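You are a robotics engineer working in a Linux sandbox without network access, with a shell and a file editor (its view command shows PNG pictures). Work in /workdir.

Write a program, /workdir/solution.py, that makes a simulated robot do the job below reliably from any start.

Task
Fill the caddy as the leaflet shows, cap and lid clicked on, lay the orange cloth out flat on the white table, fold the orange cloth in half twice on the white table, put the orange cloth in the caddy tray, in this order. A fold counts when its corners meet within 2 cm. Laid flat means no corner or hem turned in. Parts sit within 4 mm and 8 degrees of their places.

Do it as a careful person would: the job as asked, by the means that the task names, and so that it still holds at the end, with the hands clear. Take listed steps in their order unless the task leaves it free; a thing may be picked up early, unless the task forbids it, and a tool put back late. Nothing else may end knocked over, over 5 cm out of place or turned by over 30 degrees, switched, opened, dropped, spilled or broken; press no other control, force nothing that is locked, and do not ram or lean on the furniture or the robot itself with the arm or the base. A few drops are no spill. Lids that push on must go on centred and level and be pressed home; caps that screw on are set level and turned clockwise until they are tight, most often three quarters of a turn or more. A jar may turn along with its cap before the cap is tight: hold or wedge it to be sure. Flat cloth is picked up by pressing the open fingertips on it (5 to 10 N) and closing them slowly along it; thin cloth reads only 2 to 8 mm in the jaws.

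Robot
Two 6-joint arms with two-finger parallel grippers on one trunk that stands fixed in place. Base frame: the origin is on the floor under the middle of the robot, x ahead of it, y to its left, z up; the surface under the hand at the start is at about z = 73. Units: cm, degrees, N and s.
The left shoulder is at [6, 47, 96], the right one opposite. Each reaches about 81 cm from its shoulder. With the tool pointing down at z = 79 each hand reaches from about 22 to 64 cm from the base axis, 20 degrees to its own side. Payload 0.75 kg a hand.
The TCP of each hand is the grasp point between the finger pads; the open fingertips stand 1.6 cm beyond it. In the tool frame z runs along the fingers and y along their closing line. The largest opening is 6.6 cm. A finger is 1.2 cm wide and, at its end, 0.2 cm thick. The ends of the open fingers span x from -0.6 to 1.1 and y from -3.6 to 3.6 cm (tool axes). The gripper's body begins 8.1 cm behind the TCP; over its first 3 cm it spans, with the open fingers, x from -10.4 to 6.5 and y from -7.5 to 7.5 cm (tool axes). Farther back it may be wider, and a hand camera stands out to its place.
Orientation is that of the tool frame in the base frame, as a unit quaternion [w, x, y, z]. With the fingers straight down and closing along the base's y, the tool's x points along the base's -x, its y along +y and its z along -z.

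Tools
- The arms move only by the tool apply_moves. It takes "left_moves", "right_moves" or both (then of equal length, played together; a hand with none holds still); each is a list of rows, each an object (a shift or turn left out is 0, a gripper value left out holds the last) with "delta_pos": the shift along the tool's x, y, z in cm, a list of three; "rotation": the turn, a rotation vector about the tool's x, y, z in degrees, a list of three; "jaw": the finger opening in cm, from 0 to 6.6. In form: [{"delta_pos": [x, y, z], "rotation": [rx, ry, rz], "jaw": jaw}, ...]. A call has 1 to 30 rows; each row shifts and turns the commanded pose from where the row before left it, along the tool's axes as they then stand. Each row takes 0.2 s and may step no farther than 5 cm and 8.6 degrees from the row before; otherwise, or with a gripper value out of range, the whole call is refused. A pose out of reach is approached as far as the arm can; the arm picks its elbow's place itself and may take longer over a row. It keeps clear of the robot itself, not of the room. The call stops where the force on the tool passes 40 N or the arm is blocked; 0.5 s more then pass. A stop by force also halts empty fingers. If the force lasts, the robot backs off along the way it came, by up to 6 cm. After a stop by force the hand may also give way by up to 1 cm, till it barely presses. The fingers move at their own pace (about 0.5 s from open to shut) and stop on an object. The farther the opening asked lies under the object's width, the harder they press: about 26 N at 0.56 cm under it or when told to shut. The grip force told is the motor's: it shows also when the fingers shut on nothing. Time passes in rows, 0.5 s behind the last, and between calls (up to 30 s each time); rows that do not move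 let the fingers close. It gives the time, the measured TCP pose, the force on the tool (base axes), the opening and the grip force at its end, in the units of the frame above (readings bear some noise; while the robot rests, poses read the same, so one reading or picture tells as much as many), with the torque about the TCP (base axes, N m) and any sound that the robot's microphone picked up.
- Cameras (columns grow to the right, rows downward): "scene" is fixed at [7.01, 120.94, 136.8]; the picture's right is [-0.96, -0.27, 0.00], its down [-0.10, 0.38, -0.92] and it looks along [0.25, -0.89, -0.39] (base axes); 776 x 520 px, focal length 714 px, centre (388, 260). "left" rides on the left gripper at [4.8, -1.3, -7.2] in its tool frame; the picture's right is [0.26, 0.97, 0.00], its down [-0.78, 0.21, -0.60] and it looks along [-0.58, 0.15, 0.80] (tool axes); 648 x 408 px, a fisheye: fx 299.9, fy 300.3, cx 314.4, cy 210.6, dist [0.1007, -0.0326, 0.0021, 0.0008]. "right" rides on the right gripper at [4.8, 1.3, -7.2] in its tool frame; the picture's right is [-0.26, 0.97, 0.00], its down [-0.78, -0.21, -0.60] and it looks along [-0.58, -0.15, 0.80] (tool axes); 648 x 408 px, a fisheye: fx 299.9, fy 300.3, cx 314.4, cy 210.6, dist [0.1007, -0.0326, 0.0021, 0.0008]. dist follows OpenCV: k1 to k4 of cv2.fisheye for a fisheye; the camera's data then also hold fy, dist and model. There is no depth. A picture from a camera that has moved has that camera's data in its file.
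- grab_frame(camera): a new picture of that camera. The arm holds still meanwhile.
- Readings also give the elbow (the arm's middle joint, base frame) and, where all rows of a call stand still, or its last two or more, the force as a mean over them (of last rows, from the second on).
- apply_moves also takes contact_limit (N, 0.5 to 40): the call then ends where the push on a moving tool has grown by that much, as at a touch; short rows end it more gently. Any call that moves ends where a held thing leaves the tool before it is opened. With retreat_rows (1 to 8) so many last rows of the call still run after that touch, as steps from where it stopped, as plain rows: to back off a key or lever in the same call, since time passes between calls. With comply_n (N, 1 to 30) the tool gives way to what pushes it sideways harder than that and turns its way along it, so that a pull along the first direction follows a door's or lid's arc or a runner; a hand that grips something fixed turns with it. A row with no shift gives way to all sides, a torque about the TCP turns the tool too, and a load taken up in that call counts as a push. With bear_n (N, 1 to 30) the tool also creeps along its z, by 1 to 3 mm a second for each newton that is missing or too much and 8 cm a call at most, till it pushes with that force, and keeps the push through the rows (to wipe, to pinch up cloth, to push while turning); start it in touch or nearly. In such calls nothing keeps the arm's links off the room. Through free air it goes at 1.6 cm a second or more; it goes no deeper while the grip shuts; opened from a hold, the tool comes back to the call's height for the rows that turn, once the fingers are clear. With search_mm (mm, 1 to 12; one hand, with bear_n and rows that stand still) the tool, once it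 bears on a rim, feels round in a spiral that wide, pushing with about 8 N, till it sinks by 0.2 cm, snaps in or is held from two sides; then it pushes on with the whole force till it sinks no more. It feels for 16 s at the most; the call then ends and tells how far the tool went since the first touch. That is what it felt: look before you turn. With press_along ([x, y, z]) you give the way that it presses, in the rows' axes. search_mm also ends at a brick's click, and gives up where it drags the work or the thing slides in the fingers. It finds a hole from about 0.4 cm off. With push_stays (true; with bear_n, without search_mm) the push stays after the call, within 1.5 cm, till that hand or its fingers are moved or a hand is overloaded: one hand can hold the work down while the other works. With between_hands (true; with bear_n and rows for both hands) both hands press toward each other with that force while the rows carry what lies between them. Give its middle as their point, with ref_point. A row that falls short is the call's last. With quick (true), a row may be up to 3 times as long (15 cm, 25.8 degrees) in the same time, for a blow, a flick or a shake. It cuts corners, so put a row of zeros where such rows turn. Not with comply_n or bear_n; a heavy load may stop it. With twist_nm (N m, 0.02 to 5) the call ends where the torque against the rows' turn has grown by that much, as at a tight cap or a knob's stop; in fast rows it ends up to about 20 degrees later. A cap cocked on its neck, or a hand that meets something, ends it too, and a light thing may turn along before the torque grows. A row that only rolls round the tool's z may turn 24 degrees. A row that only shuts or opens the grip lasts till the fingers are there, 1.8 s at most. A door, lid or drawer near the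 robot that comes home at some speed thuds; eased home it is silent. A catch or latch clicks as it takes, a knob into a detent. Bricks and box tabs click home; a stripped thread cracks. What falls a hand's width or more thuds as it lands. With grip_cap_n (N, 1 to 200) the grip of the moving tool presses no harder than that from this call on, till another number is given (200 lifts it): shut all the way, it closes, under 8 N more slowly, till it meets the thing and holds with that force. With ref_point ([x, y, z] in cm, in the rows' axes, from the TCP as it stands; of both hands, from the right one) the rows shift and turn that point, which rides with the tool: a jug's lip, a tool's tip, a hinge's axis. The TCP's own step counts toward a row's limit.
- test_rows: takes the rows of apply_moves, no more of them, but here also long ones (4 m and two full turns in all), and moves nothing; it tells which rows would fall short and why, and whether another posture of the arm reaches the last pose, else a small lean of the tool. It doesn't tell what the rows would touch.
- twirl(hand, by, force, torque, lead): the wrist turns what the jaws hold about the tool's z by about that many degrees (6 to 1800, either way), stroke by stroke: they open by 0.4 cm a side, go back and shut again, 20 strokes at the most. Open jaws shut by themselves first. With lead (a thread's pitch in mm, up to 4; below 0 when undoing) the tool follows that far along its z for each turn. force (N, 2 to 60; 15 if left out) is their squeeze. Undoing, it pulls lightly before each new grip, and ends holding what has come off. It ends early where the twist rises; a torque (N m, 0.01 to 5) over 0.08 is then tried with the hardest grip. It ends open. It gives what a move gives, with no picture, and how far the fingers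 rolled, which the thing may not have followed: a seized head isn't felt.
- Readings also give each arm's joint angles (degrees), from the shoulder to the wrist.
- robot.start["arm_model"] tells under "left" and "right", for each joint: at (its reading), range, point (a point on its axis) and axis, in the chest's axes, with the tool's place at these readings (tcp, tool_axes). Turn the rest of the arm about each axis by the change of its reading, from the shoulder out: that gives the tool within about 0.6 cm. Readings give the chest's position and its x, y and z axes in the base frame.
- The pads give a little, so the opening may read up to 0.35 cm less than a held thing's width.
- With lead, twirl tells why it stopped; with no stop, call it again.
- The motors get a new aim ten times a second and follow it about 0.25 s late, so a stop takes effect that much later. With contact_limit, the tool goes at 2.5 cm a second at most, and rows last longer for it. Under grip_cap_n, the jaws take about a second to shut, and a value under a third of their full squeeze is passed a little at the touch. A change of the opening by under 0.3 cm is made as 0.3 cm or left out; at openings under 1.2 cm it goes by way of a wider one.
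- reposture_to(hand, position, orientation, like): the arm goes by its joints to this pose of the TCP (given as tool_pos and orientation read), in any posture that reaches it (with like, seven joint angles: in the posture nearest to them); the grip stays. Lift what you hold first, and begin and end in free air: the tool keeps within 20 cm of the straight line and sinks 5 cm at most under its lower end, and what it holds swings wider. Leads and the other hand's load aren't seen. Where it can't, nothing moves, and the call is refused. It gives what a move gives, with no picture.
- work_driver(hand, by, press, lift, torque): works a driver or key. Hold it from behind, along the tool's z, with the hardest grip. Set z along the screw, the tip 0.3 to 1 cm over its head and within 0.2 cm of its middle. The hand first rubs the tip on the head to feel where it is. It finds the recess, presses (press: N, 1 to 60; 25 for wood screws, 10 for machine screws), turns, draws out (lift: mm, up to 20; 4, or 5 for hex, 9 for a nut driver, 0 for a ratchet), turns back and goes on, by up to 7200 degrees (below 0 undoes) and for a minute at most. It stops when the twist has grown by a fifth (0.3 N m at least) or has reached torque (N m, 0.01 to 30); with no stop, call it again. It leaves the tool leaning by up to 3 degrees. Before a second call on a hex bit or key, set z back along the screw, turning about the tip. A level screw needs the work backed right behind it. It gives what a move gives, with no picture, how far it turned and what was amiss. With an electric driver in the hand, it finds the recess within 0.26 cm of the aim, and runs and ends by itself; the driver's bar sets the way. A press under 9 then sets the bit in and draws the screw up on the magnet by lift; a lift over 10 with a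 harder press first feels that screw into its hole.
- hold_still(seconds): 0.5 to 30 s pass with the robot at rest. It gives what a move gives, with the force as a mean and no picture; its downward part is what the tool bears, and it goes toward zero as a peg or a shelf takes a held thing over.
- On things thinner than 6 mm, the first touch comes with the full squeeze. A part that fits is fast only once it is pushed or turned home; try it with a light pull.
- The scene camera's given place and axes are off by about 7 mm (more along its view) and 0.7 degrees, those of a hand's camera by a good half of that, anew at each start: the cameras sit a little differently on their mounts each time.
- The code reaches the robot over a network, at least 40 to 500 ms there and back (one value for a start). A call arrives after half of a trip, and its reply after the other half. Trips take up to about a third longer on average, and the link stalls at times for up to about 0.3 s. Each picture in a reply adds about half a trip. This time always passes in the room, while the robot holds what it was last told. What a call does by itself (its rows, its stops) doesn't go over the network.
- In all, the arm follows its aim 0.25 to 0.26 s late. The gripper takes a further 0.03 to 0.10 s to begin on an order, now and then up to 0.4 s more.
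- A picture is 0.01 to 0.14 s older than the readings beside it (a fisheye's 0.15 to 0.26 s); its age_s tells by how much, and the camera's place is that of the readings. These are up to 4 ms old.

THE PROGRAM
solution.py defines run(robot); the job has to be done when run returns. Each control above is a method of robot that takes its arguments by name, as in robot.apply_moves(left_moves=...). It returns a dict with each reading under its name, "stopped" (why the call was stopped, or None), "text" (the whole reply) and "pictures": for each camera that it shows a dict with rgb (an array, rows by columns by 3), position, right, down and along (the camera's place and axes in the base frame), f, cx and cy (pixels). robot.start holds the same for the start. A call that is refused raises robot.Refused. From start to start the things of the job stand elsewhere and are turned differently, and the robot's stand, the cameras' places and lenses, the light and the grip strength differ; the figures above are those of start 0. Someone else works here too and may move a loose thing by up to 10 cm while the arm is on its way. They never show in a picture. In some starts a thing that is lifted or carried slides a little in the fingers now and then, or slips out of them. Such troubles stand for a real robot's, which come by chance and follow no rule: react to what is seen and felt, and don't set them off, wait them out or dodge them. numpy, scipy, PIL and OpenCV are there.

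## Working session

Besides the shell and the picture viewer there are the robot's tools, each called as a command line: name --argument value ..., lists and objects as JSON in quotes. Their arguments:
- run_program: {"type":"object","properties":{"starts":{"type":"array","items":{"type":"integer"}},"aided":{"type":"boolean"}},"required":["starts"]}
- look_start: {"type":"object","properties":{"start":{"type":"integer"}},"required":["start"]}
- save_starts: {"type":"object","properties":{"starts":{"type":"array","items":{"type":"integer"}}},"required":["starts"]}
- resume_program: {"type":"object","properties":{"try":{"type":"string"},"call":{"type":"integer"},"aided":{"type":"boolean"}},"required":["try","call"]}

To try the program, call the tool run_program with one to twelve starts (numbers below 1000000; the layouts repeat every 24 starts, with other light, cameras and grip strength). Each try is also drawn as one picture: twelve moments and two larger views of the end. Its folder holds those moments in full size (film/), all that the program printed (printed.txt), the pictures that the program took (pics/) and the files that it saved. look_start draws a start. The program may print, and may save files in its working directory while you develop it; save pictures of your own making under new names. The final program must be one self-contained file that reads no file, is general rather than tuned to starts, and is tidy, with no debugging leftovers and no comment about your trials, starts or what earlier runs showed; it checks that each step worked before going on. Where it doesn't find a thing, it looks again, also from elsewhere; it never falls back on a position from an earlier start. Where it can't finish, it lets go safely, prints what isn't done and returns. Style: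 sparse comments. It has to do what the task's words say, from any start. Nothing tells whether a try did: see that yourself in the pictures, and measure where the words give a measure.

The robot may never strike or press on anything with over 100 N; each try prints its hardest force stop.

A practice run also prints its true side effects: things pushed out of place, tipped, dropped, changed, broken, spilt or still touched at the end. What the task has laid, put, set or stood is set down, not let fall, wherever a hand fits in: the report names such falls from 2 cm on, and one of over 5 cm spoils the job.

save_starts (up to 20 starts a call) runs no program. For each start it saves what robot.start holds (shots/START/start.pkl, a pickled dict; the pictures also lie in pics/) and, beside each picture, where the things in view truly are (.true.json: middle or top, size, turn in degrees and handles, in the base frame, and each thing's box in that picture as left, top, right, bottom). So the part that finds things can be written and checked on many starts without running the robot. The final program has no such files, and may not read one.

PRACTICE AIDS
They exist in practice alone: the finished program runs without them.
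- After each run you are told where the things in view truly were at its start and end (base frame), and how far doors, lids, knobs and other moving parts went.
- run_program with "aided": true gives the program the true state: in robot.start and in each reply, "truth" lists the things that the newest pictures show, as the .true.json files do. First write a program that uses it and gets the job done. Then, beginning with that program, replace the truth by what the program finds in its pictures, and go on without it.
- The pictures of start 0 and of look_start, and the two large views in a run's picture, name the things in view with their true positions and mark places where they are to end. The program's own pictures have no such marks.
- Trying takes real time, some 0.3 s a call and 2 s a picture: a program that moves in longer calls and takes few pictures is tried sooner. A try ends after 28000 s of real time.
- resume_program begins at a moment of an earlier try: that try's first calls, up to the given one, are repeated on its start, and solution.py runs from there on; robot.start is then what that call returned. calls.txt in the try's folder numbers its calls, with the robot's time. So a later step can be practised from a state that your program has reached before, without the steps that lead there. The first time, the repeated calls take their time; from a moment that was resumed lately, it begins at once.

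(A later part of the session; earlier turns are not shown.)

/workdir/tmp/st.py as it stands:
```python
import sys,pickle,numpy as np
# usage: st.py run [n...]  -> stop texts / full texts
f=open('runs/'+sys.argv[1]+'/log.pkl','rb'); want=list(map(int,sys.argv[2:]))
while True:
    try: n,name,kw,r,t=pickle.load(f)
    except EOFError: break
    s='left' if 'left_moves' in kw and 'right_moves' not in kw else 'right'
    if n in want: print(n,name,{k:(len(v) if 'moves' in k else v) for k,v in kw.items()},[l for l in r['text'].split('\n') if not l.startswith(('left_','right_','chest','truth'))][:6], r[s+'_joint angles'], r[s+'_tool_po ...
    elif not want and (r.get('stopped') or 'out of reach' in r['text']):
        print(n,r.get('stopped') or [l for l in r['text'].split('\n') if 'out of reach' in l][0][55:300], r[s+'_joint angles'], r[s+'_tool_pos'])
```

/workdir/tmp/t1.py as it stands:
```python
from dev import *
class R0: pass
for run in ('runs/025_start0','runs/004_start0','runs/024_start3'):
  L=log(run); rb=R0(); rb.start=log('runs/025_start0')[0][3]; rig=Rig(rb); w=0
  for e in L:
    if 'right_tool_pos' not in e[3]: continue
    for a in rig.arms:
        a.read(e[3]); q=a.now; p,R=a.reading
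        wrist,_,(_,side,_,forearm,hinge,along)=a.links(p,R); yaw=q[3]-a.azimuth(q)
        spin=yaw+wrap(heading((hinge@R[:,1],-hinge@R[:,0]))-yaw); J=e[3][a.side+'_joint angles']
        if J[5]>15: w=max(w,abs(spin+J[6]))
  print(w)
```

```bash
cd /workdir; for s in 1; do echo "== $s"; cut -c1-200 runs/027_start$s/notes.txt | grep -v '\^\^' | head -90; done
```

```text
== 1
caddy err [ 0.43 -0.43] 0.65 0.91 [-0.2 -0.1  0.2 -3.1  0.   5.7 -0.4 -0.4  0.3  1.1  0.8  1.2] 0.25
13   pick right tin [ 32. -44.  77. 127.  -5.   6.] seen [-0.24  0.2  -0.14]
        settle [-0.3  -0.04 -0.4 ] lag [-0.6 -0.  -0.4  0.4 -0.9 -0.6]
        settle [ 0.04  0.04 -0.01] lag [-0.6  0.  -0.4  0.3 -0.8 -0.6]
     close 0.53 [-0.14  0.02  0.1 ] miss [-0.09  0.06 -0.3 ]
        settle [-0.22  0.02 -0.26] lag [-0.5  0.  -0.3  0.3 -0.7 -0.2]
        settle [-0.08  0.02 -0.07] lag [-0.6  0.1 -0.3  0.4 -1.  -0.2]
     close 0.50 [ 0.08  0.03 -0.01] miss [ 0.    0.05 -0.08]
     gap 4.21 [ 0.61 -0.    3.6 ] [-0.14 -0.   -0.99]
     in hand 0.84 [ 0.09 -0.02 -0.07] [-2.5  0.   0.4]
  insert tin yaw 21.48
     in hand 0.82 [ 0.   -0.01 -0.08] [ 0.7  0.2 -0.1]
25     caddy 0.95 292 [ 45.13 -35.62  72.95] [ 0.18 -0.88  0.7 ] base off [ 0.86 -0.01  3.96] [ 0.3 -0.3]
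        settle [-0.09  0.07 -0.24] lag [-0.2  0.2 -0.2  0.5 -0.1 -0.4]
     in hand 0.82 [-0.   -0.01  0.  ] [ 0.1  0.2 -0. ]
27     caddy 0.77 163 [ 45.06 -35.73  73.08] [-0.1  -0.21  0.73] base off [0.14 0.03 1.22] [-0.8 -0.6]
        settle [0.34 0.11 0.01] lag [ 0.2  0.2  0.   0.3  0.4 -0.1]
        settle [0.02 0.05 0.06] lag [ 0.3  0.3  0.1  0.3  0.7 -0.1]
     in hand 0.83 [ 0.   -0.01 -0.  ] [ 0.   0.2 -0. ]
30     caddy 0.80 132 [ 45.06 -35.73  73.18] [-0.22  0.05  0.75] base off [-0.05 -0.07  0.4 ] [ 0.2 -0.1]
31      pressed [ 0.03 -0.05  0.29] [0.3 0.2] 4.21 []
     in hand 0.81 [-0.02 -0.    0.01] [ 0.2  0.  -0. ]
32     caddy 0.82 100 [ 45.08 -35.74  73.14] [-0.05  0.09  0.8 ] base off [ 0.02 -0.03 -0.85] [0.1 0. ]
38   pick right lid [ 42. -22.  75.  80.   1.   8.] seen [-0.05 -0.01 -0.06]
        settle [-0.21  0.25  0.21] lag [-0.2  0.4  0.2  0.1 -0.4  0.7]
        settle [-0.04 -0.09  0.24] lag [-0.2  0.4  0.5  0.2 -0.5  0.6]
     close 0.39 [ 0.17  0.6  -0.39] miss [ 0.13  0.51 -0.55]
44   pick right lid [ 42. -22.  75.  80.   1.   8.] seen [-0.02  0.03 -0.01]
        settle [-0.12  0.22  0.34] lag [-0.1  0.3  0.3  0.2 -0.5  0.7]
        settle [-0.01  0.1   0.24] lag [-0.1  0.4  0.6  0.3 -0.4  0.8]
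     close 0.44 [ 0.13  0.25 -0.16] miss [ 0.12  0.35 -0.31]
50   pick right lid [ 42. -22.  75.  80.   1.   8.] seen [ 0.02 -0.03  0.05]
        settle [-0.18  0.25  0.24] lag [-0.2  0.4  0.2  0.3 -0.6  0.6]
        settle [-0.08  0.05  0.23] lag [-0.3  0.4  0.5  0.4 -0.8  0.5]
     close 0.94 [-0.05  0.04  0.02] miss [-0.13  0.08 -0.15]
        settle [-0.2   0.06  0.05] lag [-0.3  0.3  0.   0.3 -0.6  0.1]
        settle [-0.22  0.06  0.06] lag [-0.5  0.3  0.1  0.5 -1.   0.2]
        settle [-0.19  0.06  0.06] lag [-0.9  0.4  0.1  0.5 -1.4  0.2]
        settle [-0.19  0.06  0.06] lag [-1.3  0.5  0.1  0.6 -1.7  0.3]
        settle [-0.18  0.03  0.06] lag [-1.7  0.6  0.1  0.9 -2.2  0.2]
        settle [ 0.01 -0.03  0.04] lag [-1.9  0.6  0.   1.  -2.6 -0. ]
     close 0.97 [0.   0.01 0.01] miss [ 0.01 -0.02  0.05]
     gap 4.63 [ 0.53 -0.    1.89] [-0.14 -0.   -0.99]
     in hand 0.81 [-0.67 -0.11  0.41] [-6.4  0.2  1.3]
  insert lid yaw 21.43
     in hand 0.78 [ 0.47  0.05 -0.47] [ 4.6 -0.1 -1. ]
66     caddy 0.90 227 [ 45.2  -35.73  72.99] [-0.15 -0.73  0.69] base off [-1.16  0.19  3.93] [-4.6 -2.1]
        settle [0.88 0.1  0.28] lag [ 1.2 -0.1  0.3  0.2 -0.5 -0. ]
        settle [ 0.19  0.08 -0.01] lag [ 1.3 -0.   0.2 -0.1 -0.3  0.2]
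     in hand 0.96 [ 0.06  0.04 -0.03] [ 1.3  0.2 -0.2]
69     caddy 0.83 153 [ 45.07 -35.74  73.11] [-0.34 -0.21  0.72] base off [-0.18 -0.07  1.01] [-1.9 -0.2]
        settle [ 0.27 -0.01  0.25] lag [ 0.6 -0.   0.3 -0.1 -0.4 -0.2]
        settle [ 0.05 -0.08  0.01] lag [ 0.7 -0.1  0.3 -0.3 -0.6 -0.4]
        settle [-0.11  0.03 -0.04] lag [ 0.6 -0.1  0.2 -0.4 -0.3 -0.1]
        settle [-0.13  0.02 -0.04] lag [ 0.4 -0.1  0.2 -0.5 -0.4 -0.1]
        settle [-0.09  0.03  0.08] lag [ 0.2 -0.   0.3 -0.  -0.6 -0. ]
        settle [0.17 0.02 0.32] lag [ 0.4  0.   0.6  0.  -0.3 -0. ]
     in hand 0.77 [0.01 0.   0.03] [ 1.7  0.3 -0.2]
77     caddy 0.84 125 [ 45.08 -35.71  73.13] [ 0.06 -0.1   0.73] base off [-0.49 -0.01  0.2 ] [-0.8  0.2]
        settle [ 0.21 -0.16  0.18] lag [ 0.6 -0.1  0.2 -0.1 -0.3 -0.2]
        settle [ 0.09 -0.18  0.04] lag [ 0.7 -0.3  0.2 -0.2 -0.4 -0.3]
        settle [-0.11 -0.12  0.  ] lag [ 0.5 -0.4  0.2 -0.5 -0.1 -0.1]
        settle [-0.13 -0.12 -0.  ] lag [ 0.4 -0.6  0.2 -0.7  0.  -0. ]
        settle [0.03 0.07 0.4 ] lag [ 0.3 -0.6  0.6 -0.6 -0.1 -0.2]
        settle [0.13 0.12 0.36] lag [ 0.4 -0.5  0.9 -0.6  0.3 -0.1]
     in hand 0.82 [-0.04 -0.03  0.02] [-1.2 -0.4  0.2]
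85     caddy 0.83 135 [ 45.12 -35.71  73.11] [-0.03 -0.18  0.65] base off [-0.22 -0.16  0.31] [2.3 0.2]
86      pressed [ 0.53 -0.13  1.12] [ 0.2 -0. ] 4.63 []
87 STOP stopped in row 4 (right hand): it sank and bears again, or is held from two sides; the com
87      searched [ 0.25 -0.03  0.37] [-3.2 -0.7] 4.63 []
     in hand 0.77 [ 0.1   0.01 -0.02] [-3.3 -0.2  0.6]
88     caddy 0.84 127 [ 45.09 -35.73  73.2 ] [-0.02  0.13  0.65] base off [ 0.17 -0.03 -0.75] [-0.1  0.2]
94   pick right brush [ 33. -36.  80.  22.   7.   3.] seen [-0.39  0.04  0.01]
        settle [-0.75 -0.08 -0.37] lag [-0.5  0.2 -0.4  0.2 -1.4  0.1]
        settle [-0.11 -0.02  0.05] lag [-0.6  0.1 -0.3  0.2 -1.4 -0. ]
     close 0.76 [-0.14  0.06  0.06] miss [-0.25  0.04 -0.29]
        settle [-0.31  0.11 -0.27] lag [-0.6  0.2 -0.3  0.2 -0.9  0.1]
        settle [-0.07 -0.02 -0.07] lag [-0.7  0.2 -0.3  0.1 -1.3  0.1]
     close 0.83 [ 0.   -0.01  0.01] miss [-0.07 -0.03 -0.06]
     gap 1.17 [ 1.09 -0.    6.23] [-0.15 -0.   -0.99]
     in hand 0.86 [ 0.01 -0.03 -0.27] [ 1.7  0.7 -0.2]
  insert brush yaw 42.38
     in hand 0.76 [ 0.42  0.07 -0.01] [-3.5 -0.5  0.6]
106     caddy 0.98 228 [ 45.34 -35.74  73.07] [-0.43 -0.66  0.44] base off [-0.21 -0.02  3.8 ] [3.2 1.8]
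        settle [ 0.04 -0.25  0.06] lag [-0.1 -0.4  0.1 -0.2  0.2  0.2]
        settle [ 0.03 -0.01  0.12] lag [-0.1 -0.4  0.1 -0.3  0.3  0.2]
     in hand 0.95 [0.33 0.07 0.18] [-3.8 -0.9  0.9]
109     caddy 0.93 186 [ 45.32 -35.81  73.19] [-0.58 -0.58  0.63] base off [-0.29 -0.12  0.54] [3.6 1.9]
        settle [ 0.16 -0.02  0.62] lag [ 0.1 -0.2  0.6 -0.   0.4  0.5]
        settle [ 0.41 -0.01  0.62] lag [ 0.5 -0.2  1.2 -0.1  1.5  0.6]
```

```bash
cd /workdir; sed -i 's/abs(spin+J\[6\])/abs(spin-J[6])/' tmp/t1.py; python3 tmp/t1.py; cut -c1-150 runs/027_start1/notes.txt | tail -n +91 | grep -v settle; echo; cut -c1-150 runs/027_start0/notes.txt | grep -v 'settle\|close\|in hand' ; python3 tmp/st.py 027_start1 87; ls runs/027_start1/pics/*right.png | sed 's/.*pics.//;s/_right.png//' | tr '\n' ' '
```

```text
221.55164136874635
266.994466943128
151.91004716169124
     in hand 0.98 [0.01 0.02 0.13] [-0.8 -0.4  0.2]
117     caddy 0.93 193 [ 45.3  -35.78  73.15] [-0.53 -0.69  0.52] base off [ 0.26 -0.01  0.57] [0.5 0.2]
     in hand 0.98 [-0.    0.01  0.04] [-0.2 -0.2  0.1]
125     caddy 0.92 193 [ 45.29 -35.81  73.13] [-0.6  -0.73  0.57] base off [-0.01  0.09  0.34] [-0.  -0.2]
126      pressed [0.78 0.2  2.84] [-2.8 -0. ] 1.17 []
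127 STOP stopped in row 4 (right hand): it sank and bears again, or is held from two sides; the com
127      searched [ 1.29  0.38 -0.16] [-4.1 -0.4] 1.17 []
     in hand 0.46 [0. 0. 0.] [0. 0. 0.]
128     caddy 0.84 140 [ 45.16 -35.84  73.19] [-0.85 -0.62  0.45] base off [ 1.42  0.44 -3.3 ] [-3.5 -1.2]
134   pick right spray [ 29. -21.  79.  49.   5.   6.] seen [0.25 0.71 0.03]
     close 0.91 [-0.14 -0.05  0.08] miss [-0.14 -0.12 -0.3 ]
     close 0.89 [-0.01 -0.02 -0.01] miss [-0.05 -0.09 -0.12]
     gap 3.04 [1.01 0.   6.11] [-0.15 -0.   -0.99]
     in hand 1.00 [-0.07  0.01 -0.14] [ 0.9  0.5 -0.1]
  insert spray yaw 63.42
     in hand 1.00 [-0.    0.   -0.06] [ 0.3  0.1 -0. ]
146     caddy 0.85 107 [ 45.4  -35.75  73.16] [-0.49 -0.6   0.59] base off [0.02 0.04 4.25] [-0.9  0.2]
     in hand 1.00 [ 0.    0.01 -0.03] [ 0.1 -0.1 -0. ]
149     caddy 0.77 99 [ 45.35 -35.77  73.13] [-0.46 -0.61  0.55] base off [0.04 0.15 1.  ] [-0.6 -0.3]
     in hand 1.00 [-0.01  0.01 -0.02] [ 0.2 -0.  -0. ]
154     caddy 0.76 96 [ 45.33 -35.77  73.18] [-0.47 -0.55  0.6 ] base off [0.03 0.03 0.56] [0.1 0. ]
155      pressed [0.14 0.05 3.38] [-0.5  0.4] 3.04 []
156 STOP stopped in row 4 (right hand): it sank and bears again, or is held from two sides; the com
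156      searched [0.01 0.01 0.6 ] [-0.8 -0.8] 3.04 []
     in hand 1.00 [ 0.26  0.05 -0.19] [-2.1 -0.4  0.3]
157     caddy 0.91 101 [ 45.36 -35.74  73.12] [-0.24 -0.56  0.59] base off [-0.19 -0.25 -2.32] [1.1 0.7]
163   pick right cap [ 29. -11.  76.  42.   6.   5.] seen [-0.29  0.2  -0.13]
     close 0.95 [ 0.04  0.05 -0.04] miss [-0.1   0.27 -0.4 ]
     close 0.92 [-0.01 -0.03  0.07] miss [-0.05  0.07  0.07]
     gap 2.81 [0.6  0.   2.44] [-0.15 -0.   -0.99]
     in hand 1.00 [-0.14 -0.02 -0.05] [ 2.1 -0.2 -0.3]
  insert cap yaw 48.61
     in hand 0.97 [ 0.02  0.02 -0.01] [ 0.4 -0.1 -0. ]
174     caddy 0.85 115 [ 45.43 -35.77  73.28] [-0.62 -0.29  0.52] base off [-0.59 -0.13  3.63] [-0.6 -0.4]
     in hand 0.97 [ 0.01  0.01 -0.02] [ 0.4 -0.1 -0. ]
177     caddy 0.84 112 [ 45.36 -35.77  73.29] [-0.69 -0.18  0.46] base off [ 0.03 -0.09  1.09] [-0.2 -0.1]
     in hand 0.95 [-0.  0. -0.] [ 0.2 -0.1 -0. ]
185     caddy 0.77 106 [ 45.4  -35.76  73.27] [-0.84 -0.27  0.49] base off [-0.06  0.05  0.43] [ 0.6 -0.1]
186      pressed [0.71 0.24 0.74] [-1.4  0.3] 2.81 []
187      searched [0.79 0.17 0.74] [-1.2  0.2] 2.81 []
     in hand 0.93 [-0.   -0.    0.02] [-0.7 -0.1  0.1]
188     caddy 0.78 95 [ 45.47 -35.68  73.22] [-0.51 -0.35  0.19] base off [ 0.7   0.21 -1.38] [-0.3  0.2]

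caddy err [1.9  0.75] 3.02 0.87 [ 0.1  0.4 -0.   2.3 -0.  -0.9  0.6  0.3  0.4  2.5 -3.6 -2. ] 0.33
13   pick right tin [ 30. -33.  77. -46.   6.  -6.] seen [-1.19 -0.02 -0.01]
     gap 4.24 [ 0.65 -0.    3.46] [-0.14  0.   -0.99]
  insert tin yaw 33.08
24     caddy 0.88 193 [ 46.14 -25.41  73.37] [-0.32 -0.39  3.2 ] base off [1.23 1.51 3.28] [ 0.6 -0.3]
29     caddy 0.79 107 [ 46.   -25.33  73.3 ] [ 0.45 -0.04  3.12] base off [ 0.22 -0.08  1.42] [0.1 0.8]
32     caddy 0.80 99 [ 45.93 -25.31  73.3 ] [ 0.13 -0.24  3.06] base off [ 0.11 -0.04  0.42] [ 0.2 -0.3]
40     caddy 0.79 79 [ 45.87 -25.3   73.38] [0.45 0.08 2.88] base off [-0.16 -0.08  0.25] [-0.   0.4]
41      pressed [ 0.26 -0.04  1.51] [-1.  -0.2] 4.24 []
42 STOP stopped in row 4 (right hand): it sank and bears again, or is held from two sides; the com
42      searched [ 0.27 -0.06  0.41] [-1.8 -0.2] 4.24 []
43     caddy 0.79 73 [ 46.02 -25.39  73.37] [0.42 0.07 3.31] base off [ 0.05 -0.07 -0.8 ] [-0.6  0.9]
49   pick right lid [37. -2. 75. 55.  5.  7.] seen [ 0.52 -0.2   0.18]
     gap 4.64 [ 0.52 -0.    2.11] [-0.14 -0.   -0.99]
  insert lid yaw -27.61
57     caddy 0.97 114 [ 46.15 -25.44  73.32] [ 0.1  -0.78  3.31] base off [0.54 0.11 3.85] [ 0.8 -1.6]
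61     caddy 0.91 129 [ 46.06 -25.36  73.34] [ 0.04 -0.72  3.18] base off [ 0.07 -0.08  0.96] [-2.2  1.7]
64     caddy 0.95 140 [ 46.09 -25.36  73.3 ] [-0.02 -0.9   3.21] base off [-0.04 -0.02  0.37] [-0.4 -0. ]
65      pressed [ 0.16 -0.04  0.33] [-1.6 -0.2] 4.64 []
66 STOP stopped in row 4 (right hand): it sank and bears again, or is held from two sides; the com
66      searched [ 0.16 -0.05  0.15] [-2.  -0.2] 4.64 []
67     caddy 0.91 126 [ 46.1  -25.38  73.25] [ 0.07 -1.05  3.28] base off [ 0.09  0.03 -0.85] [-0.9  0.5]
73   pick right brush [ 30. -21.  80.  47.   5.   6.] seen [-0.73  0.17 -0.01]
     gap 1.16 [1.09 0.   6.28] [-0.14 -0.   -0.99]
  insert brush yaw 52.94
87     caddy 0.96 197 [ 46.61 -25.35  73.35] [-0.05 -0.77  3.28] base off [-0.78 -0.39  3.61] [3.6 3.5]
91     caddy 0.94 159 [ 46.54 -25.38  73.38] [-0.36 -0.69  3.29] base off [-0.13 -0.11  0.63] [1.1 0.2]
99     caddy 0.92 167 [ 46.51 -25.38  73.33] [-0.28 -0.9   3.25] base off [0.14 0.14 0.28] [0.1 0.3]
107     caddy 0.93 161 [ 46.51 -25.36  73.37] [-0.41 -0.82  3.12] base off [ 0.01 -0.12  0.33] [0.5 0. ]
108      pressed [0.65 0.14 2.91] [-2.4 -0.5] 1.16 []
109      searched [0.58 0.14 2.69] [-3.1 -1. ] 1.16 []
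110     caddy 0.94 159 [ 46.5  -25.42  73.36] [-0.39 -0.93  3.26] base off [ 0.28 -0.22 -0.21] [0.8 2.6]
116   pick right spray [ 32. -15.  79.  50.   5.   6.] seen [-0.34 -0.09  0.01]
     gap 3.04 [ 0.78 -0.    5.94] [-0.12  0.   -0.99]
  insert spray yaw 58.21
129     caddy 0.83 119 [ 47.07 -25.2   73.41] [-0.35 -0.73  3.34] base off [-0.81 -0.53  3.84] [1.  0.4]
132     caddy 0.83 100 [ 47.13 -25.17  73.4 ] [-0.3  -0.73  3.25] base off [0.05 0.01 1.04] [0.7 0.2]
140     caddy 0.82 100 [ 47.14 -25.17  73.39] [-0.34 -0.73  3.28] base off [0.05 0.01 0.88] [0.4 0.2]
141      pressed [0.63 0.26 3.53] [-2.5 -0.6] 3.04 []
142      searched [0.47 0.21 3.5 ] [-3.5 -1.4] 3.04 []
143     caddy 0.95 112 [ 46.97 -25.26  73.42] [-0.51 -0.81  3.12] base off [0.65 0.37 0.39] [-3.  -2.4]
149   pick right cap [35. 12. 76. 64. 10. 21.] seen [0.35 0.29 0.27]
     gap 2.84 [ 0.67 -0.    2.31] [-0.39 -0.   -0.92]
  insert cap yaw -16.53
162     caddy 0.85 94 [ 46.88 -25.42  73.49] [-0.24 -0.45  3.43] base off [-0.25 -0.32  3.66] [-0.6  1.3]
164     caddy 0.84 124 [ 46.92 -25.39  73.37] [-0.62 -0.66  3.26] base off [-0.3  -0.07  1.18] [1.9 0.5]
172     caddy 0.68 111 [ 46.98 -25.38  72.98] [ 0.27 -1.12  3.31] base off [-0.22  0.07  0.41] [2.6 1.3]
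176     caddy 0.69 110 [ 46.91 -25.41  73.02] [ 0.21 -0.93  3.16] base off [0.03 0.   0.41] [0.4 0.7]
177      pressed [0.14 0.03 0.44] [-1.9 -0.7] 2.84 []
178      searched [ 0.32 -0.38 -4.09] [-3.5 -1.3] 2.84 []
179     caddy 0.49 76 [ 46.79 -25.33  73.25] [-0.62 -0.04  3.23] base off [ 0.41 -0.53 -6.17] [-3.9 -1.6]
87 apply_moves {'right_moves': 4, 'bear_n': 26, 'press_along': [0.12619586700459295, -0.0099533570264654, 0.9919554091968361], 'search_mm': 4} ['time: 111.8', "right joints allow a turn about the tool's z of: [190.0, -160.0]", 'the right tool went since the first touch: [-0.42, 0.07, -0.77]', 'heard: snap', 'stopped in row 4 (right hand): it sank and bears again, or is held from two sides; the commanded pose is now the measured one'] [6.1, 39.8, 0.0, 85.8, 3.2, 42.6, -16.0] [57.91, -40.69, 78.24] [-2.1, -0.2, 5.5]
000 002 006 009 018 022 026 028 032 034 037 040 042 044 047 051 054 058 061 065 073 076 080 083 092 102 106 108 110 112 117 120 123 126 130 139 147 151 153 156 158 162 166 168 171 175 180 184 186 188 190 193 197 199 202 205 214 218 220 222 
```

```bash
cd /workdir && ls && wc -l src/*.py exp/*.py
```

```text
exp
mk.sh
pics
runs
shots
solution.py
src
start0
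tmp
    79 src/a_core.py
   135 src/b_view.py
   348 src/c_models.py
   264 src/d_arm.py
   105 src/e_cell.py
   111 src/f_sheet.py
   247 src/g_cloth.py
   174 src/h_fold.py
   219 src/i_fill.py
    29 exp/c1.py
    24 exp/c2.py
    58 exp/c3.py
    22 exp/c4.py
    32 exp/c5.py
    57 exp/clothlog.py
    83 exp/common.py
    17 exp/e1.py
    17 exp/e2.py
    51 exp/f1.py
    43 exp/f2.py
    45 exp/f3.py
    51 exp/f4.py
    83 exp/f5.py
    65 exp/f6.py
   105 exp/f7.py
    14 exp/f8.py
    12 exp/p1.py
    13 exp/p2.py
    15 exp/res.py
    33 exp/scoop.py
  2551 total
```

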